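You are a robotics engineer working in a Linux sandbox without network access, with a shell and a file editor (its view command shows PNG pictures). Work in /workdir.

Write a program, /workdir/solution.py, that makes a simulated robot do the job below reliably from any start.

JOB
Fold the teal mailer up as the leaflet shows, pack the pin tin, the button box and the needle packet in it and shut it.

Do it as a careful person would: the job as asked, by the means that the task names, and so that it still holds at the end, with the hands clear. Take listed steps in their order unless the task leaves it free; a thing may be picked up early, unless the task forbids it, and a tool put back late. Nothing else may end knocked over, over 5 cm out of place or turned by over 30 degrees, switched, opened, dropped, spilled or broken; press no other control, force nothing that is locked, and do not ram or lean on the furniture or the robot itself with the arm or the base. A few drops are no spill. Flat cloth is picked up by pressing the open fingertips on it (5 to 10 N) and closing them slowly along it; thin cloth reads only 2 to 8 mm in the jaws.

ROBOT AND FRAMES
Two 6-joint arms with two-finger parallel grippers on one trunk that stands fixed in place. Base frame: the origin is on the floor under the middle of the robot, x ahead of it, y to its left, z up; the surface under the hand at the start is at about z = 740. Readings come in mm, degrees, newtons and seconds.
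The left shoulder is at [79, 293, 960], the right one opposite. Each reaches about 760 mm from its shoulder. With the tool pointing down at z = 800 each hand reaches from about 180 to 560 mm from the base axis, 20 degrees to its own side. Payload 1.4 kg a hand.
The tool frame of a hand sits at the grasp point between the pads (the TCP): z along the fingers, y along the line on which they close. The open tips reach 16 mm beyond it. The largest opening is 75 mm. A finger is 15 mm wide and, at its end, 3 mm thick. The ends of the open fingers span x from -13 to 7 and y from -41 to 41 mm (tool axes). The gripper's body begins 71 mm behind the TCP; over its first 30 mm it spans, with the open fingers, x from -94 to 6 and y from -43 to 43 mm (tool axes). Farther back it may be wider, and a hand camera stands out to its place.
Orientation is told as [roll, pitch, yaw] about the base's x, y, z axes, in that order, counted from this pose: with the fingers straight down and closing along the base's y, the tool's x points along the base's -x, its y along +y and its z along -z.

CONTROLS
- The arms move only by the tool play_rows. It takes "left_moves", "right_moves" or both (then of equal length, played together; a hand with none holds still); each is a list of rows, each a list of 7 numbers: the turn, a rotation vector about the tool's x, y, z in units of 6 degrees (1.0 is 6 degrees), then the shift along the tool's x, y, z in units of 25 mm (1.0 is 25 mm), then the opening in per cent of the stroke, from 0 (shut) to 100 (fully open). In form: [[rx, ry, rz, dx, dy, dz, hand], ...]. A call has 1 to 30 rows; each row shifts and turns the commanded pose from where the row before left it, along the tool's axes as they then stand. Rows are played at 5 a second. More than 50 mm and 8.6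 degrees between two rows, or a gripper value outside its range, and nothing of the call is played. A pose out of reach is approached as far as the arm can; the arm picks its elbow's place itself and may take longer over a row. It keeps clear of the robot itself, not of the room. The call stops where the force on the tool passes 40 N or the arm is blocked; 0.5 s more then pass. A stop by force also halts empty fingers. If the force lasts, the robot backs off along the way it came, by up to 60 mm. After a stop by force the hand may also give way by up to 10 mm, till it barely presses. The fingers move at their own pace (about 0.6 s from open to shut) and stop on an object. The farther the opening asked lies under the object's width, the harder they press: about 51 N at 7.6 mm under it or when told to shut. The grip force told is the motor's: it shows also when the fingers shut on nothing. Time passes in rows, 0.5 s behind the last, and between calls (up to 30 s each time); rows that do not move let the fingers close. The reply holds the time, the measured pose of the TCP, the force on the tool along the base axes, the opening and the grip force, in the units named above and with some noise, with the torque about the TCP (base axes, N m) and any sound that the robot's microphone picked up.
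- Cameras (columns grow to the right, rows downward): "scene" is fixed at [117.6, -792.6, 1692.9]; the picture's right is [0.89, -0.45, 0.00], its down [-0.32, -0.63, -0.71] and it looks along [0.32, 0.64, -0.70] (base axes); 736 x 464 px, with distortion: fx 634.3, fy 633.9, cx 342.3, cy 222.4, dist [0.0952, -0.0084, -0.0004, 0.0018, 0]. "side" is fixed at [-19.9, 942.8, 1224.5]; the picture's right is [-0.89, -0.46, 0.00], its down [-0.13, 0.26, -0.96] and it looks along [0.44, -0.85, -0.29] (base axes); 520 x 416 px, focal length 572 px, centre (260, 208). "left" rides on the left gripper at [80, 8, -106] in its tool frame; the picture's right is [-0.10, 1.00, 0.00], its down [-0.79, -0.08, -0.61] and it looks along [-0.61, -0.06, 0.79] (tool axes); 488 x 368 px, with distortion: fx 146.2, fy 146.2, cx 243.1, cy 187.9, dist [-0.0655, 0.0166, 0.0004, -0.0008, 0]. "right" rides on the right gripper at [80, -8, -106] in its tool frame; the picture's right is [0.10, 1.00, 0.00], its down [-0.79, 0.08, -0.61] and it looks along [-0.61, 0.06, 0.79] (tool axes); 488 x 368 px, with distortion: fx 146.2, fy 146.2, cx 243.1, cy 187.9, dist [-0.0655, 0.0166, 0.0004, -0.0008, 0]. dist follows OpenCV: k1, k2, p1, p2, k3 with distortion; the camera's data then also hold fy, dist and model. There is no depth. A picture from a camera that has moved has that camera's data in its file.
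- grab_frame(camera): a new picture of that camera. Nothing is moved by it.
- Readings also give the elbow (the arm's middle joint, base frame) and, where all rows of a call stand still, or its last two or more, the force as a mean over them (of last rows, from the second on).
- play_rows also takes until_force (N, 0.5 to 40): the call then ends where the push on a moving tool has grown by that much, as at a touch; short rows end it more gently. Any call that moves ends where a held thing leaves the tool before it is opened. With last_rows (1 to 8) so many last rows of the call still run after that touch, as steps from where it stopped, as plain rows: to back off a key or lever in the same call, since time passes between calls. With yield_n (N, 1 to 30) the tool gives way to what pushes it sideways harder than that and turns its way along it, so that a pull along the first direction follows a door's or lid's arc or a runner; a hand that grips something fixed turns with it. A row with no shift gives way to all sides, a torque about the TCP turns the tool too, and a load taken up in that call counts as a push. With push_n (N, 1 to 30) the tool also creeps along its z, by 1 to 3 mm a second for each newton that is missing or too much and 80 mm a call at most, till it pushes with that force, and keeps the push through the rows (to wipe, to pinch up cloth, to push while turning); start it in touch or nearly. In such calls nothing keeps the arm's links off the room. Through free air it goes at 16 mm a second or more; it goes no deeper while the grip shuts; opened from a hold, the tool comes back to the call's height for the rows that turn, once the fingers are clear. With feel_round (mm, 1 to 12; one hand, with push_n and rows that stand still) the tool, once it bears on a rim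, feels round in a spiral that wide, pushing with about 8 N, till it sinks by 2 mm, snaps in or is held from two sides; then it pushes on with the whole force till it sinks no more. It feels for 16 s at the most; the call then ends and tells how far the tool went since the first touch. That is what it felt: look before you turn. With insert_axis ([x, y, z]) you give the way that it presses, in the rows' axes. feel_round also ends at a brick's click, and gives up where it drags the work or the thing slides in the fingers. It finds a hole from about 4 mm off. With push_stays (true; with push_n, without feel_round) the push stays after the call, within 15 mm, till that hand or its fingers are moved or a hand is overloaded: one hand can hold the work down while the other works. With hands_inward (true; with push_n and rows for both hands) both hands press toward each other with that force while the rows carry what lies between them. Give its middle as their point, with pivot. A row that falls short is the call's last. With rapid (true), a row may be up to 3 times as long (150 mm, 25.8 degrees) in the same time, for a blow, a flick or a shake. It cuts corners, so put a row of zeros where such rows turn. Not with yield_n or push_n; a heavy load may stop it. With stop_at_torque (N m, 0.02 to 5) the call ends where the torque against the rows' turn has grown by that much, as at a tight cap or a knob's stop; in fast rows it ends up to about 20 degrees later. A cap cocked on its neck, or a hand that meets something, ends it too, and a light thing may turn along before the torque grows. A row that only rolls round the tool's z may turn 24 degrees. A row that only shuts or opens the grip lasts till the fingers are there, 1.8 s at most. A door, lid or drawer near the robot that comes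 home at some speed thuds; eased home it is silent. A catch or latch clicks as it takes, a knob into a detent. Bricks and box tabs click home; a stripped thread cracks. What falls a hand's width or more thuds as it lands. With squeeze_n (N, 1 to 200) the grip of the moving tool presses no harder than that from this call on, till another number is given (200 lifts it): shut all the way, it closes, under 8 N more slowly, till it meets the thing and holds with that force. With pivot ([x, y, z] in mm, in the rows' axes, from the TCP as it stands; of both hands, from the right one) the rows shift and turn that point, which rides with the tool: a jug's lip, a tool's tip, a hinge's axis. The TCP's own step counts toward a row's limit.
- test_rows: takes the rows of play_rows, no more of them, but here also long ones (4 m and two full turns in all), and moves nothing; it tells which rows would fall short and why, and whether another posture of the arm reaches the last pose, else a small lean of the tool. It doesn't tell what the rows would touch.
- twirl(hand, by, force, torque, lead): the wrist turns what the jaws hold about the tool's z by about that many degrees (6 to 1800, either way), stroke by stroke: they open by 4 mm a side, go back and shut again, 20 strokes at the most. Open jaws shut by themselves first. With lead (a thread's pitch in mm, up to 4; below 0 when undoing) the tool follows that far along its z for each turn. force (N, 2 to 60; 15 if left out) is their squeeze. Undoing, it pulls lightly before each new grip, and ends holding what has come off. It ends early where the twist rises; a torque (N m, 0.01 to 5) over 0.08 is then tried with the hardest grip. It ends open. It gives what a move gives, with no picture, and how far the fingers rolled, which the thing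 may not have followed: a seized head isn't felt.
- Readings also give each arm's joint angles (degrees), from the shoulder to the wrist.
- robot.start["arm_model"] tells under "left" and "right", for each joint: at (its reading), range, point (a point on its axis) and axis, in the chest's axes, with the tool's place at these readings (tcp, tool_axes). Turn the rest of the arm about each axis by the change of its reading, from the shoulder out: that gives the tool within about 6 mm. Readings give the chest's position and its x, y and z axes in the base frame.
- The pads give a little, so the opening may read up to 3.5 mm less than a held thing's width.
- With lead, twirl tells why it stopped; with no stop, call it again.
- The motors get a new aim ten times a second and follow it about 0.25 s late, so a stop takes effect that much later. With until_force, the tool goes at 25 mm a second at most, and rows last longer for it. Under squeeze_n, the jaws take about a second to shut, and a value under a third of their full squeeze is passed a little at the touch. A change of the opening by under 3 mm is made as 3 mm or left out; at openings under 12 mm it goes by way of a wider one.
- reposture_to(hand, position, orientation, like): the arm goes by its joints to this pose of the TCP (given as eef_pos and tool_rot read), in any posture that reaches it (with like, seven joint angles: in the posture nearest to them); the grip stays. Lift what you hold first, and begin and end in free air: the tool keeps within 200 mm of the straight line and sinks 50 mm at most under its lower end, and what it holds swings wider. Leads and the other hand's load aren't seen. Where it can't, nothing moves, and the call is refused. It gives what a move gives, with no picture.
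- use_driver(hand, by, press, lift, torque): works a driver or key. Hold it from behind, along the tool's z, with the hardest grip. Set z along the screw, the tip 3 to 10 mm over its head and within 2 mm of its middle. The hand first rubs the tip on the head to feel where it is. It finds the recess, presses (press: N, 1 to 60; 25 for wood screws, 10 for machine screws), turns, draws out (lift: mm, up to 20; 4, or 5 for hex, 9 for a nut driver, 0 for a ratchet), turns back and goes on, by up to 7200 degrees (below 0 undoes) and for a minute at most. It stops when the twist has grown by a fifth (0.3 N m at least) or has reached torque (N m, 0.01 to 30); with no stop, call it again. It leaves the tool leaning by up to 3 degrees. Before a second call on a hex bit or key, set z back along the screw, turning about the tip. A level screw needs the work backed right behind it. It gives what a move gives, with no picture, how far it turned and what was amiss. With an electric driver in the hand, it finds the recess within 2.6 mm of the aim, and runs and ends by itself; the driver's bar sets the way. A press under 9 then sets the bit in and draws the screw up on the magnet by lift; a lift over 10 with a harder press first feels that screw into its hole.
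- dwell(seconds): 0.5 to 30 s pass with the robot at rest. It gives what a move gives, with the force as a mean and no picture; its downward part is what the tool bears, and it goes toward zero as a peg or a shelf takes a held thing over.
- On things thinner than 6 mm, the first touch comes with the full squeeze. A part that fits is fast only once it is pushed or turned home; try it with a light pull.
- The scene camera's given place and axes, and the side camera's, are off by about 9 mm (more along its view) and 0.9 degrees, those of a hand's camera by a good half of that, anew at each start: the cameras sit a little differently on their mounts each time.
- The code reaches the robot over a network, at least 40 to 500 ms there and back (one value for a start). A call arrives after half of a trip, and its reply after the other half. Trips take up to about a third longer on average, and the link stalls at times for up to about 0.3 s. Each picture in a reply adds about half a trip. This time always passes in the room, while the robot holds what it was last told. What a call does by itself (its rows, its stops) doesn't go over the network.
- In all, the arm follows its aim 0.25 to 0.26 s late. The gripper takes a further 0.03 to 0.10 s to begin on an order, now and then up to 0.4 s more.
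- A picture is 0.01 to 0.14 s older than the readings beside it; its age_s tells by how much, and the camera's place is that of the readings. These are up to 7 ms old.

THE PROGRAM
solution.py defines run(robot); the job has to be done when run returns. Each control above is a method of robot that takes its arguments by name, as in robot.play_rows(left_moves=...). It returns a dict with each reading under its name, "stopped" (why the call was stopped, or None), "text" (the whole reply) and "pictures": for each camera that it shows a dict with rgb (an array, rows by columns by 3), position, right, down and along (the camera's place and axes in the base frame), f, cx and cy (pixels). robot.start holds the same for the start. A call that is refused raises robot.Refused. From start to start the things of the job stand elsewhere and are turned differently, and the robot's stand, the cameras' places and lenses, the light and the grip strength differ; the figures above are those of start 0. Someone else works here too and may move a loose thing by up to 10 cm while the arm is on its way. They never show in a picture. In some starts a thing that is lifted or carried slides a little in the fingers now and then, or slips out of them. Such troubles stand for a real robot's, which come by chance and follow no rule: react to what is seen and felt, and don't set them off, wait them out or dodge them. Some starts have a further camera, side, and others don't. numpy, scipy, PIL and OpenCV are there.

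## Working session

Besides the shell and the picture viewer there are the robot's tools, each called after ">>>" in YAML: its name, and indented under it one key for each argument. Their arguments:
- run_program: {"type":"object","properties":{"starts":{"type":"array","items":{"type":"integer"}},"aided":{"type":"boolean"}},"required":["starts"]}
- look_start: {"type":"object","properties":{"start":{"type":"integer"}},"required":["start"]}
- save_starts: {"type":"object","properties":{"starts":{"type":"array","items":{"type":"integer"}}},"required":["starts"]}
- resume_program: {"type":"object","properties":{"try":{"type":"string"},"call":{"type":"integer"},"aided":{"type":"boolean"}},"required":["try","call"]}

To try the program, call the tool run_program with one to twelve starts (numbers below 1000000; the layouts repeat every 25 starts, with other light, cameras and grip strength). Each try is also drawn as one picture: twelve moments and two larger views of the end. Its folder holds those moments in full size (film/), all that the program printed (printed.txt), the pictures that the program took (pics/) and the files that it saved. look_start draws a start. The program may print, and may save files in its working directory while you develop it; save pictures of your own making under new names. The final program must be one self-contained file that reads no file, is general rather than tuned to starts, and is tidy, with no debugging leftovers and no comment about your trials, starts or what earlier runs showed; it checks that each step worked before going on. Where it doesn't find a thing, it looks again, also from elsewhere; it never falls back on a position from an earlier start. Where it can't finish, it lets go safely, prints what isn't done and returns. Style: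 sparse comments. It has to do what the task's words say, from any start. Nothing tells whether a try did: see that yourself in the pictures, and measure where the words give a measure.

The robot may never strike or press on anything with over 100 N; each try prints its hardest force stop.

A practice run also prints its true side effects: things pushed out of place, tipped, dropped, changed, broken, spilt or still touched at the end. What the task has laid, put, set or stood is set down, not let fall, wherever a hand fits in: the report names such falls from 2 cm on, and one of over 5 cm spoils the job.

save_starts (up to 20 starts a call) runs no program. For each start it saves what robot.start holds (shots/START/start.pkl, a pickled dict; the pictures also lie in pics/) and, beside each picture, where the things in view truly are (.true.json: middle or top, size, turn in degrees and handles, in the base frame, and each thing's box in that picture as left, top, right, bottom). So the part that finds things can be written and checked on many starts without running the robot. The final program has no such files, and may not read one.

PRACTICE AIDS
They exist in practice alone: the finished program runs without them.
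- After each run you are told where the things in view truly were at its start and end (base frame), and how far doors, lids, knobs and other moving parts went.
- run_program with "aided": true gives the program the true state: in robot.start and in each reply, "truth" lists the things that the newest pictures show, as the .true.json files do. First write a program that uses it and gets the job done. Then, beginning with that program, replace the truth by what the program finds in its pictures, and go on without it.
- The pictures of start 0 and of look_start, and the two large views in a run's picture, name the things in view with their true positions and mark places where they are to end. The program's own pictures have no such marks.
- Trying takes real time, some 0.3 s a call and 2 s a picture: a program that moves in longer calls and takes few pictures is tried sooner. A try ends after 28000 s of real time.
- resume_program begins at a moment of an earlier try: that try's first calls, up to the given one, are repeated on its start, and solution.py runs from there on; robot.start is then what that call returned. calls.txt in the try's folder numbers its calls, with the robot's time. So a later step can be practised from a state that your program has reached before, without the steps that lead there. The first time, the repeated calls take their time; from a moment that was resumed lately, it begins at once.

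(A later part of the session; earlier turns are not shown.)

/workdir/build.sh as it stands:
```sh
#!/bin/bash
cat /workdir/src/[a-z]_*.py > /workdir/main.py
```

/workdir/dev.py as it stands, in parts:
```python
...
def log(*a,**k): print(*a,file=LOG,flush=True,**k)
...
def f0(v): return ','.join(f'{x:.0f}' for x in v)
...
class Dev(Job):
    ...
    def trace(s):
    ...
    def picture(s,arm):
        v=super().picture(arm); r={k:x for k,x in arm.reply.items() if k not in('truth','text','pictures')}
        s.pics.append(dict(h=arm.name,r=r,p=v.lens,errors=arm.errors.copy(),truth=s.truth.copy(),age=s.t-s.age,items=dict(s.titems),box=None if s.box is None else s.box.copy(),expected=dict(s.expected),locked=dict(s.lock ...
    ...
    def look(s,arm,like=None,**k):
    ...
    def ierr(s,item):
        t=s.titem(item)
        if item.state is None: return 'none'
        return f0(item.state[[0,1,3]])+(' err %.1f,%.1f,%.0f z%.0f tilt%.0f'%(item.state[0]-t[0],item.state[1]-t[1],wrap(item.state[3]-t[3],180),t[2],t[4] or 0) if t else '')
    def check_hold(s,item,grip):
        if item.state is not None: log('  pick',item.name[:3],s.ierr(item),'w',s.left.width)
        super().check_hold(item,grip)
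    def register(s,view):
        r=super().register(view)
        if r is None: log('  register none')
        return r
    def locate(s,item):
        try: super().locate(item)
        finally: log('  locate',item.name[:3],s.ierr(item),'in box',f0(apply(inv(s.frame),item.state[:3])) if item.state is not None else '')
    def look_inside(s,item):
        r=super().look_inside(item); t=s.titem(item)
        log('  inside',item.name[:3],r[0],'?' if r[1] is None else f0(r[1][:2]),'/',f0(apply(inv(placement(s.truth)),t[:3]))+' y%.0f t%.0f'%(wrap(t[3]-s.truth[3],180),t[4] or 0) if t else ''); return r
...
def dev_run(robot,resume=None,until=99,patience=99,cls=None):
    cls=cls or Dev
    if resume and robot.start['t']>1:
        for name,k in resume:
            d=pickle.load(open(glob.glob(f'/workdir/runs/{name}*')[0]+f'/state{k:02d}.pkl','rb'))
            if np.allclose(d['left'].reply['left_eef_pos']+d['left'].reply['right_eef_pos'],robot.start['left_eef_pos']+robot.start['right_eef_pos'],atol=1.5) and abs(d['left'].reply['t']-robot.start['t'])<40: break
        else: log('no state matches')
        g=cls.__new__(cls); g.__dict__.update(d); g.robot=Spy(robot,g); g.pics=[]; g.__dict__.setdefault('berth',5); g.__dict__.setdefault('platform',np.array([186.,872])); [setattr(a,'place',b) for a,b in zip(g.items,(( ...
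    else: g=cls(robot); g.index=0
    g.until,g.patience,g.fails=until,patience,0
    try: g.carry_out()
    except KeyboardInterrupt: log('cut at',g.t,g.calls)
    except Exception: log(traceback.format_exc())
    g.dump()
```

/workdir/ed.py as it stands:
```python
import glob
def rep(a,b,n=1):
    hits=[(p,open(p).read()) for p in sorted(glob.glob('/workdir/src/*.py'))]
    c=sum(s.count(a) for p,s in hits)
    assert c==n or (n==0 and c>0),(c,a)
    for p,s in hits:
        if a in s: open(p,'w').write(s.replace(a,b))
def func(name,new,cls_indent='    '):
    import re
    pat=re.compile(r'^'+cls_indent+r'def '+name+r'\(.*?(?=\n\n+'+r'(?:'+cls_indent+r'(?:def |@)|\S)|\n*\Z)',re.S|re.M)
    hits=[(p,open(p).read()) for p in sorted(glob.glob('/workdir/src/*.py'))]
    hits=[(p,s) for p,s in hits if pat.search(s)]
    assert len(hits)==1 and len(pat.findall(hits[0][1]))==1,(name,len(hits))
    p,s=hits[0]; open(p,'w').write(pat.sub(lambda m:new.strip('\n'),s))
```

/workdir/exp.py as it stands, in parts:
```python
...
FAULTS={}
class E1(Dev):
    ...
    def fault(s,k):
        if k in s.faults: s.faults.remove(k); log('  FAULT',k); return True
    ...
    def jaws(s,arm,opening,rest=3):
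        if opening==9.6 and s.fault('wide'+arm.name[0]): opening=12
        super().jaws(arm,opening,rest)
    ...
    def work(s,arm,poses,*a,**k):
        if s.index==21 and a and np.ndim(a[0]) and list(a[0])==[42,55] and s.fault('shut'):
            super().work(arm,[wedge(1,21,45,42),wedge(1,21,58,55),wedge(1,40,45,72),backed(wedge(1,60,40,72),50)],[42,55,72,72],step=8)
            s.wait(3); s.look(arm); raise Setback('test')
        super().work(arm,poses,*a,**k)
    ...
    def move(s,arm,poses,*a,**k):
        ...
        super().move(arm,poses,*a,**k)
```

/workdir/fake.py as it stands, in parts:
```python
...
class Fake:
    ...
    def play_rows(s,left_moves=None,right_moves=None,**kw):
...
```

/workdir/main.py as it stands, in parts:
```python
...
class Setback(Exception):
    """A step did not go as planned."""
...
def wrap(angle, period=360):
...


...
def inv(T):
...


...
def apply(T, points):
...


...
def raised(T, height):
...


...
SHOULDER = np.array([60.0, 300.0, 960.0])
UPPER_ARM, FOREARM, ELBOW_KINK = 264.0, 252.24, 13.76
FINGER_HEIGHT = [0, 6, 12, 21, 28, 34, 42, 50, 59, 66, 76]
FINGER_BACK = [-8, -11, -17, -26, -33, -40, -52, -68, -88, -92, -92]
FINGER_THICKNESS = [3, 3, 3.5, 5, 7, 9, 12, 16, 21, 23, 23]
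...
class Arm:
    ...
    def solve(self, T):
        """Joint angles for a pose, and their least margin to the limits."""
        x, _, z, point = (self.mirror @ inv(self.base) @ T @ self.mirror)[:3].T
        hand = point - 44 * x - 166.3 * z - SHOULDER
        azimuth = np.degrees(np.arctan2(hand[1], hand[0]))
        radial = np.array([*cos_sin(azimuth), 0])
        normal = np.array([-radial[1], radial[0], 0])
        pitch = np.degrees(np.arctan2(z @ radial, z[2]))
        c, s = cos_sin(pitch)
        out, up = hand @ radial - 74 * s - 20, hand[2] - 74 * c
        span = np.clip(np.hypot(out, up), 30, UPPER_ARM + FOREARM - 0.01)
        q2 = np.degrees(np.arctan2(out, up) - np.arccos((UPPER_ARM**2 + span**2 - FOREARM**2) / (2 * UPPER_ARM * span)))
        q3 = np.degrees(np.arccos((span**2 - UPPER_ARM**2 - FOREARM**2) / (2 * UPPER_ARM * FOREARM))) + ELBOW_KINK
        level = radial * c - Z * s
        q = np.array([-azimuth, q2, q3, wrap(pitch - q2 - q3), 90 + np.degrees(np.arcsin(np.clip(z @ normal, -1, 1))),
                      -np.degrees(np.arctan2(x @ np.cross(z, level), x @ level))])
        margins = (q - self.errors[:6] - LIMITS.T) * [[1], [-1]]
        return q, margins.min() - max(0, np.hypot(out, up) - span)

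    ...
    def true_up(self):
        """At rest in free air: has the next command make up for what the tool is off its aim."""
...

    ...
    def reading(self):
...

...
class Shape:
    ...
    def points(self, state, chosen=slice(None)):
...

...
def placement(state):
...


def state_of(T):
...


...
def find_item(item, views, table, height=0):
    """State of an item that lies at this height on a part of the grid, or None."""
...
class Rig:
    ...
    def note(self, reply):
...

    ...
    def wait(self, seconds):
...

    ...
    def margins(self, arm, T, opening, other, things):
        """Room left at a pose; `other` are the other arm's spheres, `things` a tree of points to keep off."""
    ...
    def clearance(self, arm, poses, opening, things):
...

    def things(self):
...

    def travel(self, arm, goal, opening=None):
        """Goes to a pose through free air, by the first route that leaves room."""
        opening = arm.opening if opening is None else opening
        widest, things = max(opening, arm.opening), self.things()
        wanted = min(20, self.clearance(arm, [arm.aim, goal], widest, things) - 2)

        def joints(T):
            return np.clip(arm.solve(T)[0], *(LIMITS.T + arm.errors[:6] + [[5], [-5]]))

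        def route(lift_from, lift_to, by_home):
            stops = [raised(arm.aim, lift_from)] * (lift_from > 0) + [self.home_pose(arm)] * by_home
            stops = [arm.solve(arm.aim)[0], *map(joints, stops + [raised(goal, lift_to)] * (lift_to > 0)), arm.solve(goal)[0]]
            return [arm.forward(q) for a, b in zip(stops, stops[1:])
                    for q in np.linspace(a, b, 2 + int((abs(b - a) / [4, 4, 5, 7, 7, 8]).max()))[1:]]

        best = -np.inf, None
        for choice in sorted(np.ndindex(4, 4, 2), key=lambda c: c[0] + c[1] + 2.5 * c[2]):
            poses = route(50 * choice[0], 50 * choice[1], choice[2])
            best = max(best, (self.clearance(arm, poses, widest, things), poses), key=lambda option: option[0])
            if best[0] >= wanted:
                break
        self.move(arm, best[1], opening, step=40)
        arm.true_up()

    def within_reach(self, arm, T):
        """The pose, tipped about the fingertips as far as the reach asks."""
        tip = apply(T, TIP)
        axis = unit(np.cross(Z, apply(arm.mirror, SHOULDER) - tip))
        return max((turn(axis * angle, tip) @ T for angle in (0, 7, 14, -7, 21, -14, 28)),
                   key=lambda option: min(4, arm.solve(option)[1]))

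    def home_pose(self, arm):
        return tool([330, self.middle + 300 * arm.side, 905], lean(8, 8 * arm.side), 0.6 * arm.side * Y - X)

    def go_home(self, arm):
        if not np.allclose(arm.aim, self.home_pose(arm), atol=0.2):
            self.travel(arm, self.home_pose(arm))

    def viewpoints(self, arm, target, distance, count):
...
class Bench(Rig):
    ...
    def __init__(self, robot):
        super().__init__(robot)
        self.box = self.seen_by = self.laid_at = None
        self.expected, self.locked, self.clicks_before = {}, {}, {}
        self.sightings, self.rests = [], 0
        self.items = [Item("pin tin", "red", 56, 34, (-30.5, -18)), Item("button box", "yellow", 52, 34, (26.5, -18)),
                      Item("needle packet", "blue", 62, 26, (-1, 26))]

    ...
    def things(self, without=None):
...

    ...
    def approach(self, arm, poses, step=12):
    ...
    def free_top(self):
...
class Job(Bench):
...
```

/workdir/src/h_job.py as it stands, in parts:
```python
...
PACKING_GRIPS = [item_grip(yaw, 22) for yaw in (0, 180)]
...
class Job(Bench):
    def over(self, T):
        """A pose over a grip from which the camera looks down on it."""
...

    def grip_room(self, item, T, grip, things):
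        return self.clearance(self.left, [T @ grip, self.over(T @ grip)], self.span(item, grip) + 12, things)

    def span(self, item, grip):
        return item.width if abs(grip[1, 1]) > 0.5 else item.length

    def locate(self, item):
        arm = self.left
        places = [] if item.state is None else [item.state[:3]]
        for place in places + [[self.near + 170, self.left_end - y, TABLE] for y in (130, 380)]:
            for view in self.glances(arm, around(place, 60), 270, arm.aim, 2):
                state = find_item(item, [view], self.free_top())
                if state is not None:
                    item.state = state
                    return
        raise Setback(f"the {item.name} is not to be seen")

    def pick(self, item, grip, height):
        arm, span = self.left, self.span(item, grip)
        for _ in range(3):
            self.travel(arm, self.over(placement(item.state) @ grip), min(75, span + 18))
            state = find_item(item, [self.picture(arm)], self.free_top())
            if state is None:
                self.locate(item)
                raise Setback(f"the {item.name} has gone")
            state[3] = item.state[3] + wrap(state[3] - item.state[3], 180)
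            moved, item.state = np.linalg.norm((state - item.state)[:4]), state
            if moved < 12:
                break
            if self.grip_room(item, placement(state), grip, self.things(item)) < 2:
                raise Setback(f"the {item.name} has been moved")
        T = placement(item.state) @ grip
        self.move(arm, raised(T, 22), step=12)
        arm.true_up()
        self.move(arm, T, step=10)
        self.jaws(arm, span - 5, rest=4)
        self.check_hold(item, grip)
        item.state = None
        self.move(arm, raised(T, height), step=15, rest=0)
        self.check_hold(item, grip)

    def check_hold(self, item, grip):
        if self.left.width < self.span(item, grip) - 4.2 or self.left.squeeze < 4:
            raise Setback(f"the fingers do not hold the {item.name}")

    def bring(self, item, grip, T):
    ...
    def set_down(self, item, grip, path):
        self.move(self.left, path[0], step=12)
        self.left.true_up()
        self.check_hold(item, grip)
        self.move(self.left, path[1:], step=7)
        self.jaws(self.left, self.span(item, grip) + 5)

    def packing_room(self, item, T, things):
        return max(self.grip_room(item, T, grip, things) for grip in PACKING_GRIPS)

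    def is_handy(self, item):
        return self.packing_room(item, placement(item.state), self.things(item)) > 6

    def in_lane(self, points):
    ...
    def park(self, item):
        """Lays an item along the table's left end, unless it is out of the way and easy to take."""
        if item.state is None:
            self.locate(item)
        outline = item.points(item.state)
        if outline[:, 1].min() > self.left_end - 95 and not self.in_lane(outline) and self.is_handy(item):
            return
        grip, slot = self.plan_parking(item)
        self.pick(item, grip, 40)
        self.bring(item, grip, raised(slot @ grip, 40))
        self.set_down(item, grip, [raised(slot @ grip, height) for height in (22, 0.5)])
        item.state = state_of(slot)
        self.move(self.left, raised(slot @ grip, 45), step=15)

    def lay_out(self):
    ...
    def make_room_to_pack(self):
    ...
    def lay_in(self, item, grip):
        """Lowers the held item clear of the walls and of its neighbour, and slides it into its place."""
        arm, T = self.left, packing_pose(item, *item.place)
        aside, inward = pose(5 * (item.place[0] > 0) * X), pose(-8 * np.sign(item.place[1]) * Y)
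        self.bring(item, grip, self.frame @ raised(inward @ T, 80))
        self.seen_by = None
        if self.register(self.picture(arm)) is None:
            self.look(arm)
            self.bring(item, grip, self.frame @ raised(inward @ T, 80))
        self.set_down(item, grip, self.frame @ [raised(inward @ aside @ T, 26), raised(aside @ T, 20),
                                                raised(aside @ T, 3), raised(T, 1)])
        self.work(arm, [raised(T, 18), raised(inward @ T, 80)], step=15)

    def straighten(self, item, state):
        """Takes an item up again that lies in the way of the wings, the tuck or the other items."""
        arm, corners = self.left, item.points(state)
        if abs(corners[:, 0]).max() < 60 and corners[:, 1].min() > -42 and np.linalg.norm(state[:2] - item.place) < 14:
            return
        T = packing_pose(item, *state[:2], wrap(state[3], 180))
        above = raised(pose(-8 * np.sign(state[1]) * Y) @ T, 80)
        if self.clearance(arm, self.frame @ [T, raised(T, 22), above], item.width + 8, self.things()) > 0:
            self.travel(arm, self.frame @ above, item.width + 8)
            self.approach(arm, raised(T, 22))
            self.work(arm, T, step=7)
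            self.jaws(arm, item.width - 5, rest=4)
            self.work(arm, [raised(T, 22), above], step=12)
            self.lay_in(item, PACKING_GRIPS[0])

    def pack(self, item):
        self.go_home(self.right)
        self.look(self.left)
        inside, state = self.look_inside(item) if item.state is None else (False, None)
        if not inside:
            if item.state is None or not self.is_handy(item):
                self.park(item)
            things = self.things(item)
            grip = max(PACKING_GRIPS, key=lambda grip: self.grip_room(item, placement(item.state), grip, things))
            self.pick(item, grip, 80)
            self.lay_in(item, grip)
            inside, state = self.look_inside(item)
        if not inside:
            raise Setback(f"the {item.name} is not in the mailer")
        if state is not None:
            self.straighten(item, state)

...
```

View /workdir/tmp/m.png

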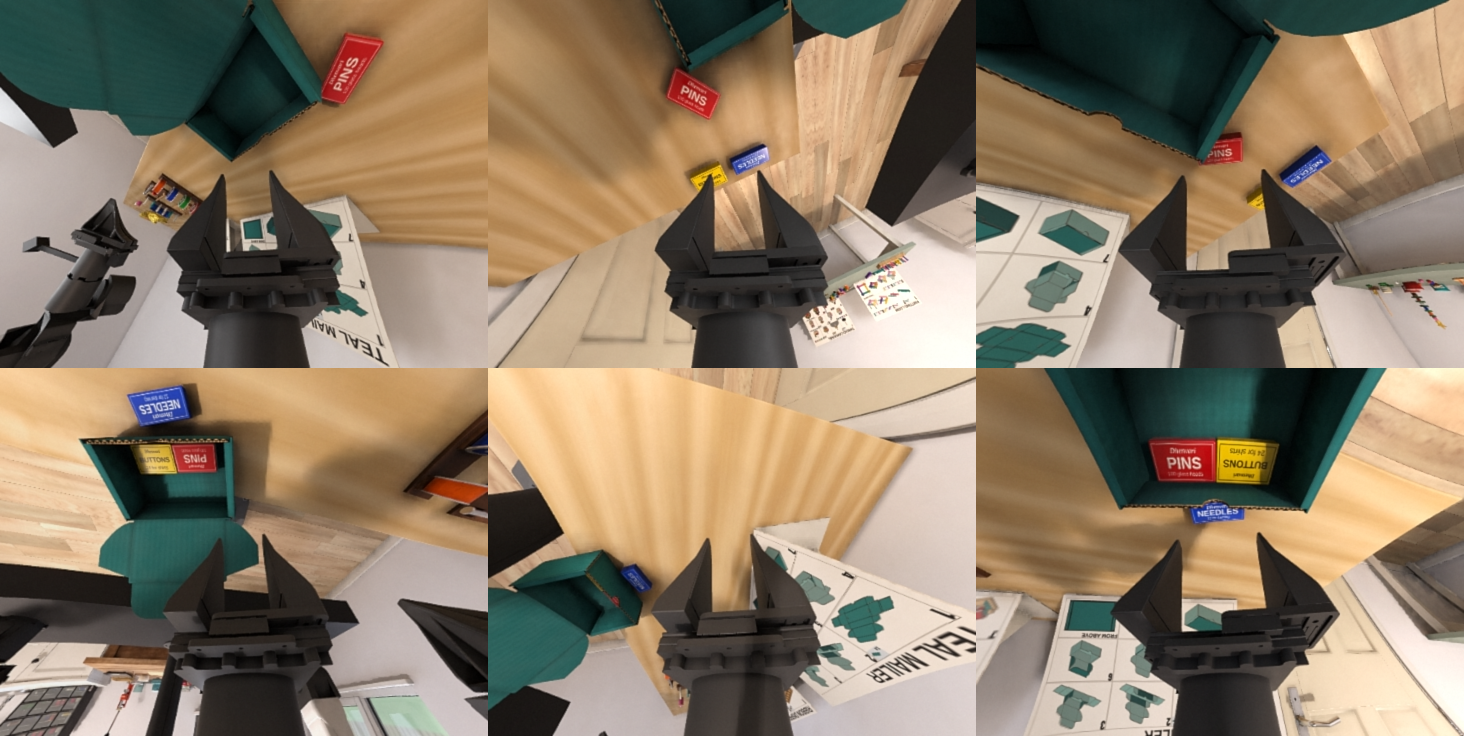

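```bash
cd /workdir && ./trc 088_start127 389 398 | cut -c1-150; ls shots | tr '\n' ' '; python3 - <<'E'
import re,glob,numpy as np
ends=[];starts=[]
for f in glob.glob('runs/0[78][0-9]_*/trace.txt'):
    L=open(f).read().split('\n')
    for a,b in zip(L,L[1:]):
        if ' travel:' in a and ' travel:' not in b or (' travel:' in a and b and int(b.split()[0])>int(a.split()[0])+1):
            for h,p,d,F in re.findall(r' ([lr]) (\S+) d(\S+) F(\S+)',a):
                d=np.array(d.split(','),float); F=np.array(F.split(','),float); p=np.array(p.split(','),float)
                if p[2]>45: ends.append((np.linalg.norm(d),f[5:17],a[:90]))
ends.sort(reverse=True); print(len(ends),np.percentile([e[0] for e in ends],[50,90,99]))
for e in ends[:14]: print(round(e[0]),*e[1:])
E
cat dryrun.py
```

```text
389 travel:832 l 214,-150,63 d0,-3,3 F-1,-3,-0 w52.3 r -337,63,163 d0,-0,-0 F0,-0,1 w0.0
391 pick:1441 l 214,-151,27 d0,-0,1 F0,-1,1 w52.3
392 pick:1443 l 213,-151,3 d-1,0,-1 F0,0,1 w52.3
393 pick:1444 l 214,-152,3 d-0,-0,-1 F-0,-0,1 w33.1
394 pick:1447 l 215,-152,69 d1,-1,-15 F0,0,-0 w29.2
395 pick:1447 l 215,-152,87 d1,-1,2 F1,-0,-1 w29.2
396 withdraw:1917 l 216,-153,89 d1,-1,3 F0,-0,0 w43.3
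397 travel:832 l 264,33,163 d2,0,-0 F-1,-2,-1 w43.3
398 withdraw:1917 l 262,32,164 d0,-1,1 F-1,-1,-1 w43.3 r -336,62,161 d1,-1,-1 F-1,-0,0 w0.0
0 1 10 11 12 13 14 15 16 17 18 19 2 20 21 22 23 24 3 4 5 6 7 8 9 4867 [2.44948974 4.89897949 7.57225358]
57 088_start133 391 travel:832 l 27,-72,118 d-11,-25,-50 F-1,-2,-0 w24.8
44 076_start43/ 543 travel:811 l -22,56,196 d26,-31,-16 F2,0,-1 w22.1
18 076_start43/ 549 travel:811 r -14,30,178 d-3,-3,-18 F-1,3,-1 w16.7 g0
16 078_start49/ 328 travel:816 l 362,80,164 d-1,0,0 F0,-1,-0 w0.0 r -37,-51,113 d-11,-2,-12 F0,1,-0 w29.4
15 076_start43/ 551 travel:811 l 281,11,165 d-0,1,1 F1,1,0 w36.1 r -38,-49,116 d-12,-2,-9 F-0,-2,0 w29.5
13 079_start57/ 263 travel:821 l -24,47,220 d-5,-1,12 F-0,-0,0 w22.4
13 088_start133 397 travel:832 l 246,2,172 d-7,6,9 F-1,-2,-0 w38.9
11 078_start49/ 326 travel:816 l 362,63,164 d-1,0,0 F-1,-2,0 w0.0 r -34,25,204 d1,1,-11 F1,0,-1 w16.5 g0
11 079_start52/ 548 travel:821 l 24,49,125 d5,4,-9 F1,0,0 w69.0 r -351,183,165 d1,0,1 F-0,-2,0 w71.6
11 081_start121 215 travel:821 l 34,-48,118 d8,0,-7 F2,1,-0 w29.6 r -279,58,164 d0,1,1 F-0,-1,0 w0.0
10 076_start43/ 576 travel:811 r -304,142,174 d-2,-0,10 F-1,-1,-0 w29.5
10 079_start52/ 516 travel:821 l -76,11,165 d-6,-0,-8 F-2,-1,0 w74.8 r -317,130,164 d-1,0,1 F0,1,0 w43.6
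10 078_start47/ 409 travel:816 l 23,98,180 d-9,-1,3 F0,0,0 w72.3 r -21,-47,34 d12,-6,11 F-1,-0,12 w2.6
9 088_start129 107 travel:832 l 62,-252,163 d-1,1,-0 F-1,0,1 w0.0 r -4,92,207 d1,-5,8 F-0,-0,-1 w0.0
import sys,os,time,traceback; sys.path.insert(0,'/workdir'); os.chdir('/workdir/tmp')
from fake import *
from dev import *
import main
LAY={20:(250,130),24:(150,230),0:(300,230),1:(200,230),3:(350,180),5:(200,180),8:(350,330),14:(300,280),19:(250,180),21:(150,230)}
NAMES='far reel plat hous table other things joint'.split()
class Dry(Dev):
    def survey(s):
        for a in s.arms: s.travel(a,s.home_pose(a),75)
        s.box=s.truth.copy(); s.box[6:]=0; s.near,s.left_end=LAY[s.n]; s.far=np.full(GRID.shape[1],s.near+(330. if s.n==8 else 400.)); s.right_end=s.left_end-725+24
        if s.n==8: s.far[GRID[0,:,1]>200]=760
        s.middle=min(s.left_end-300,0)
        for it in s.items:
            t=[v for k,v in s.titems.items() if it.name in k][0]; it.state=np.array([t[0],t[1],748,t[3],0,0.]); it.true=it.state.copy()
    def look(s,arm,like=None,**k):
        if s.seen_by is arm: return
        h=[a.hold for a in s.arms]; Job.look(s,arm,like); s.looks+=1; s.left.hold,s.right.hold=h
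    def measure(s,views): return creased(s.box,s.expected|({'back':74} if any(k[0]=='back ear' and v>60 for k,v in s.expected.items()) else {}))
    def picture(s,arm): return None
    def sight_blank(s,v): return True
    def find_blank_again(s,arm):
        Job.find_blank_again(s,arm); print('    blank at',f0(s.box[[0,1,3]]))
    def check_grip(s,arm): pass
    def check_hold(s,*a): pass
    def press_side(s,arm): s.clicks+=1; super().press_side(arm)
    def locate(s,item): Job.locate(s,item)
    def carry(s,arm,place): print('    carry',arm.name,f0(s.box[[0,1,3]]),'->',f0(place)); super().carry(arm,place)
    def travel(s,arm,goal,opening=None):
        s.free=True; super().travel(arm,goal,opening); s.free=False
    def look_inside(s,item):
        st=np.r_[np.add(item.place,(9,0)),9.5,0,0,0]; print('    room',np.round([s.clearance(s.left,[s.frame@packing_pose(item,*st[:2],y)],item.width+8,s.things()) for y in(0,10,25)])); return True,st
    def register(s,v): return s.frame
    def lay_in(s,item,grip): s.cur=item; Job.lay_in(s,item,grip)
main.find_item=lambda item,views,t,h=0:item.state.copy()
def go(n):
    R=Fake(n); g=Dry(R); g.n=n; g.index=0; g.looks=0; g.free=False; low={}; cache={}; where={}
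    def watch(hs):
        for h in hs:
            a=g.arms[h=='right']; o=a.other
            key=(None if g.box is None else g.box.tobytes(),str(g.expected),str([i.state for i in g.items]))
            if cache.get('k')!=key: cache.update(k=key,t=g.things(),l=cKDTree(g.loose_points()))
            m=g.margins(a,R.T[h],R.w[h],o.spheres(R.T[o.name],R.w[o.name]),cache['t'] if g.free else cache['l'])
            for k,v in zip(NAMES,m):
                k=h[0]+('~' if g.free else ':')+k
                if v<low.get(k,99):
                    low[k]=v
                    if v<0: where[k]=[f.name+str(f.lineno) for f in traceback.extract_stack() if f.filename.endswith('main.py') and f.name not in('play','move','work','jaws','move_both','approach')][-2:]+[f0(a.solve(R.T[h])[0])]
    R.watch=watch; print('== start',n)
    for name,step,*args in g.steps():
        if name.startswith('lay the'): print('    items at',[f0(i.state[[0,1,3]]) for i in g.items])
        low.clear(); t0=R.t; c0=time.time(); l0=g.looks
        try: step(*args)
        except Exception: print(name,traceback.format_exc()); return
        print(f'{name[:28]:28s} {R.t-t0:4.0f}s cpu{time.time()-c0:3.0f} looks{g.looks-l0}',' '.join(f'{k}={v:.0f}'+(str(where[k]).replace("'",'') if v<0 and k[2:]!='table' else '') for k,v in low.items() if v<10))
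    print('total',R.t)
for n in map(int,sys.argv[1:]): go(n)
```

```bash
cd /workdir && python3 - <<'E'
from ed import *
rep("UPPER_ARM, FOREARM, ELBOW_KINK = 264.0, 252.24, 13.76\n","UPPER_ARM, FOREARM, ELBOW_KINK = 264.0, 252.24, 13.76\nFULL_STRETCH = 508.0  # with a straighter elbow the joints' friction reads as an overload\n")
rep("return q, margins.min() - max(0, np.hypot(out, up) - span)","return q, min(margins.min(), (FULL_STRETCH - np.hypot(out, up)) / 3)")
rep('''        opening = arm.opening if opening is None else opening
        widest, things''','''        self.regain_aim(arm)
        opening = arm.opening if opening is None else opening
        widest, things''')
rep('''        self.move(arm, best[1], opening, step=40)
        arm.true_up()
''','''        self.move(arm, best[1], opening, step=40)
        if self.regain_aim(arm):
            raise Setback("the hand is not where it was sent")
        arm.true_up()

    def regain_aim(self, arm):
        """Takes the reading for the command if the tool rests far off its aim in free air."""
        def astray():
            return np.linalg.norm((arm.pose - arm.aim)[:3, 3]) > 20

        if astray():
            self.wait(1.5)
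        lost = astray()
        if lost:
            arm.command, arm.aim = arm.reading, arm.pose
        return lost
''')
func('grip_room','''    def grip_room(self, item, T, grip, things):
        """Room for the hand at an item and over it, and for the camera's view of it."""
        hand = T @ grip
        sight = np.linspace((self.over(hand) @ self.left.mount)[:3, 3], raised(T, 25)[:3, 3], 15)
        return min(self.clearance(self.left, [hand, self.over(hand), raised(hand, 80)], self.span(item, grip) + 12, things),
                   max(0, things.query(sight)[0].min() - 12))
''')
func('pick','''    def pick(self, item, grip, height):
        arm = self.left
        for _ in range(3):
            self.travel(arm, self.over(placement(item.state) @ grip), min(75, self.span(item, grip) + 18))
            last, state = item.state, find_item(item, [self.picture(arm)], self.free_top())
            if state is None:
                state = self.locate(item)
                self.travel(arm, self.over(placement(last) @ grip))
            state[3] = last[3] + wrap(state[3] - last[3], 180)
            item.state = state
            if np.linalg.norm((state - last)[:4]) < 12:
                break
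            if self.grip_room(item, placement(state), grip, self.things(item)) < 2:
                raise Setback(f"the {item.name} has been moved")
        T = placement(item.state) @ grip
        self.lift(item, grip, T, [raised(T, height)])

    def lift(self, item, grip, T, way_up):
        self.move(self.left, raised(T, 22), step=12)
        self.left.true_up()
        self.move(self.left, T, step=10)
        self.jaws(self.left, self.span(item, grip) - 5, rest=4)
        self.check_hold(item, grip)
        item.state, self.carried = None, (item, grip, T)
        self.move(self.left, way_up, step=15, rest=0)
        self.check_hold(item, grip)
''')
rep('''                if state is not None:
                    item.state = state
                    return
''','''                if state is not None:
                    return state
''')
rep('''        if item.state is None:
            self.locate(item)
        outline =''','''        if item.state is None:
            item.state = self.locate(item)
        outline =''')
rep('''        self.jaws(self.left, self.span(item, grip) + 5)
''','''        self.jaws(self.left, self.span(item, grip) + 5)
        self.carried = None

    def put_at(self, item, grip, T):
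        self.bring(item, grip, raised(T, 40))
        self.set_down(item, grip, [raised(T, 22), raised(T, 0.5)])
        self.move(self.left, raised(T, 45), step=15)
''')
rep('''        self.bring(item, grip, raised(slot @ grip, 40))
        self.set_down(item, grip, [raised(slot @ grip, height) for height in (22, 0.5)])
        item.state = state_of(slot)
        self.move(self.left, raised(slot @ grip, 45), step=15)
''','''        self.put_at(item, grip, slot @ grip)
        item.state = state_of(slot)
''')
rep('''            self.approach(arm, raised(T, 22))
            self.work(arm, T, step=7)
            self.jaws(arm, item.width - 5, rest=4)
            self.work(arm, [raised(T, 22), above], step=12)
            self.lay_in''','''            self.lift(item, PACKING_GRIPS[0], self.frame @ T, self.frame @ [raised(T, 22), above])
            self.lay_in''')
rep('''            if item.state is None or not self.is_handy(item):
                self.park(item)
''','''            if item.state is None:
                item.state = self.locate(item)
            if not self.is_handy(item) and self.things(item).query(item.points(item.state))[0].min() < 12:
                self.make_room_to_pack()
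                self.look(self.left)
            if not self.is_handy(item):
                self.park(item)
''')
rep('''        self.seen_by = None
        for arm in sorted(''','''        carried, self.carried, self.seen_by = self.carried, None, None
        if carried:
            with suppress(Setback, self.robot.Refused):
                self.check_hold(*carried[:2])
                self.move(self.left, self.within_reach(self.left, raised(self.left.aim, 40)), step=12)
                self.put_at(*carried)
        for arm in sorted(''')
rep("self.box = self.seen_by = self.laid_at = None","self.box = self.seen_by = self.laid_at = self.carried = None")
E
python3 - <<'E'
import re,glob
T={}
for f in sorted(glob.glob('/workdir/runs/0[78][0-9]_*/log.txt')):
    m=re.search(r'table \| (\d+),(\d+),(\d+),(-?\d+)',open(f).read())
    if m: T[int(re.search(r'start(\d+)',f)[1])%25]=tuple(map(int,m.groups()))
print(len(T),{k:T[k] for k in sorted(T)})
E
grep -n "def locate" -A3 dev.py; grep -n "def lay_in" -B1 -A14 src/h_job.py | head -5
```

```text
25 {0: (298, 918, 238, -456), 1: (202, 754, 234, -452), 2: (302, 950, 230, -456), 3: (350, 886, 182, -508), 4: (298, 894, 278, -404), 5: (202, 834, 182, -504), 6: (150, 794, 230, -456), 7: (302, 950, 234, -452), 8: (342, 950, 334, -352), 9: (202, 834, 182, -508), 10: (250, 814, 234, -448), 11: (302, 938, 178, -504), 12: (150, 786, 278, -404), 13: (202, 726, 230, -464), 14: (298, 902, 282, -404), 15: (250, 890, 182, -512), 16: (298, 950, 282, -400), 17: (298, 910, 282, -404), 18: (250, 890, 234, -452), 19: (250, 890, 182, -500), 20: (250, 886, 130, -572), 21: (150, 728, 230, -460), 22: (302, 930, 178, -504), 23: (254, 772, 230, -452), 24: (150, 698, 230, -460)}
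91:    def locate(s,item):
92-        try: super().locate(item)
93-        finally: log('  locate',item.name[:3],s.ierr(item),'in box',f0(apply(inv(s.frame),item.state[:3])) if item.state is not None else '')
94-    def look_inside(s,item):
373-
374:    def lay_in(self, item, grip):
375-        """Lowers the held item clear of the walls and of its neighbour, and slides it into its place."""
376-        arm, T = self.left, packing_pose(item, *item.place)
377-        aside, inward = pose(5 * (item.place[0] > 0) * X), pose(-8 * np.sign(item.place[1]) * Y)
```

```bash
cd /workdir && python3 - <<'E'
s=open('dev.py').read()
a=s.index('    def locate(s,item):'); b=s.index('    def look_inside(s,item):')
s=s[:a]+'''    def locate(s,item):
        st=super().locate(item); old,item.state=item.state,st
        log('  locate',item.name[:3],s.ierr(item),'in box',f0(apply(inv(s.frame),st[:3]))); item.state=old; return st
    def regain_aim(s,arm):
        r=super().regain_aim(arm)
        if r: log('  !! regain',arm.name,s.calls)
        return r
'''+s[b:]
s=s.replace("g.__dict__.setdefault('berth',5);","g.__dict__.setdefault('berth',5); g.__dict__.setdefault('carried',None);")
open('dev.py','w').write(s)
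s=open('dryrun.py').read()
s=s.replace("def locate(s,item): Job.locate(s,item)","def locate(s,item): return Job.locate(s,item)")
s=s.replace("NAMES=","LAY|={2:(300,230),4:(300,280),6:(150,230),7:(300,230),9:(200,180),10:(250,230),11:(300,180),12:(150,280),13:(200,230),15:(250,180),16:(300,280),17:(300,280),18:(250,230),22:(300,180),23:(250,230)}\nNAMES=",1)
open('dryrun.py','w').write(s)
E
cat > dra <<'E'
#!/bin/bash
cd /workdir; ./build.sh; printf "%s\n" "$@" | OMP_NUM_THREADS=1 xargs -P2 -I{} sh -c 'python3 dryrun.py {} > tmp/dry_{}.txt 2>&1'
for n in "$@"; do echo -n "$n: "; grep -E "(far|reel|plat|hous|other|joint|~things)=-|Error|Trace|Setback|total|items at" tmp/dry_$n.txt | cut -c1-260 | sed 's/  */ /g' | tr '\n' ' '; echo; done
E
chmod +x dra; timeout 570 ./dra 8 4 2 3 7 11 14 16 17 22
```

```text
8:  items at ['515,288,180', '434,274,-117', '605,240,0'] total 1042.0000000000557 
4: put the button box aside 19s cpu 1 looks0 l~things=10 l:far=-12[pick1460, lift1465, 3,67,63,6,72,-18]  items at ['600,238,0', '435,238,0', '518,223,-57'] total 1068.4000000000597 
2:  items at ['510,188,180', '585,188,180', '435,188,180'] total 1069.6000000000583 
3:  items at ['515,138,180', '440,138,0', '410,90,0'] total 1142.2000000000687 
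7:  items at ['555,188,0', '480,188,180', '390,188,180'] total 1097.6000000000622 
11:  items at ['510,138,0', '435,138,0', '585,138,0'] total 1072.0000000000593 
14:  items at ['600,238,180', '465,238,180', '375,238,180'] total 1073.2000000000594 
16:  items at ['450,238,180', '555,238,0', '360,238,0'] total 1077.0000000000593 
17:  items at ['420,238,180', '600,238,0', '510,238,180'] total 1079.400000000061 
22:  items at ['510,138,180', '435,138,180', '585,138,0'] total 1076.0000000000587 
```

```bash
cd /workdir && cat >> exp.py <<'E'
    def set_down(s,item,grip,path):
        k={'p':'pin','b':'but','n':'nee'}[item.name[0]]; ph='park' if s.index<6 else 'pack'
        if s.fault(f'{ph}3{k}'):
            s.move(s.left,path[0],step=12); raise Setback('test')
        super().set_down(item,grip,path)
    def travel(s,arm,goal,opening=None):
        if s.carried and s.index>13 and s.fault('astray'):
            v=arm.reading[:3,:3].T@np.array([-20,0,30.])/25
            s.note(s.robot.play_rows(left_moves=[[0,.8,0,*v,arm.opening/.75]]))
        super().travel(arm,goal,opening)
E
timeout 575 ./dra 0 1 5 6 9 10 12 13 15 18
```

```text
0:  items at ['525,182,-11', '345,188,180', '420,188,180'] total 1112.200000000065 
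1:  items at ['510,188,180', '315,188,90', '435,188,180'] total 1082.6000000000613 
5:  items at ['510,138,0', '285,138,90', '375,138,180'] total 1122.0000000000662 
6: put the button box aside 22s cpu 0 looks0 l~far=6 l:far=-18[pick1460, lift1465, 27,48,100,-6,120,32]  items at ['270,188,-90', '495,188,90', '330,188,90'] total 1120.0000000000664 
9:  items at ['510,138,0', '315,138,90', '390,138,180'] fold the back wall 91s cpu 3 looks4 r~reel=-1[take_lid1557, travel834, -34,42,112,52,30,-35] l:table=-14 r:reel=-5[fold_back_wall1588, take_lid1558, -30,42,116,43,28,-28] total 1080.4000000000608 
10:  items at ['505,188,180', '325,188,90', '415,188,180'] total 1084.2000000000605 
12:  items at ['345,238,0', '420,238,180', '480,238,90'] total 1161.00000000007 
13:  items at ['510,188,0', '315,188,-90', '405,188,0'] total 1116.8000000000648 
15:  items at ['325,138,-90', '385,138,0', '526,126,-74'] total 1104.200000000063 
18:  items at ['505,188,0', '325,188,90', '430,188,0'] total 1115.2000000000653 
```

```bash
cd /workdir && timeout 400 ./dra 19 20 21 23 24; cat > solution.py <<'E'
import sys; sys.path.insert(0,'/workdir')
from exp import *
FAULTS.update({7:'pack1pin',8:'pack1but astray',9:'pack1nee park3pin',10:'pack3but astray',11:'pack1pin pack1nee',12:'pack1but offset',13:'pack3nee',14:'pack1nee'})
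def run(robot): dev_run(robot,patience=7,cls=E1)
E
python3 -c "import solution"
```

```text
19:  items at ['505,138,180', '430,138,0', '580,138,0'] total 1117.8000000000648 
20:  items at ['505,88,180', '325,88,90', '430,88,180'] total 1073.6000000000577 
21:  items at ['315,188,90', '495,188,90', '420,188,180'] total 1111.000000000063 
23:  items at ['505,188,180', '325,188,90', '400,188,180'] total 1071.8000000000586 
24:  items at ['315,188,90', '405,188,0', '495,188,90'] fold the back wall 85s cpu 3 looks4 r~plat=-1[take_lid1557, travel834, -24,33,129,34,28,-24] r~reel=6 l:table=-8 r:plat=2 r:reel=9 total 1131.4000000000676 
```

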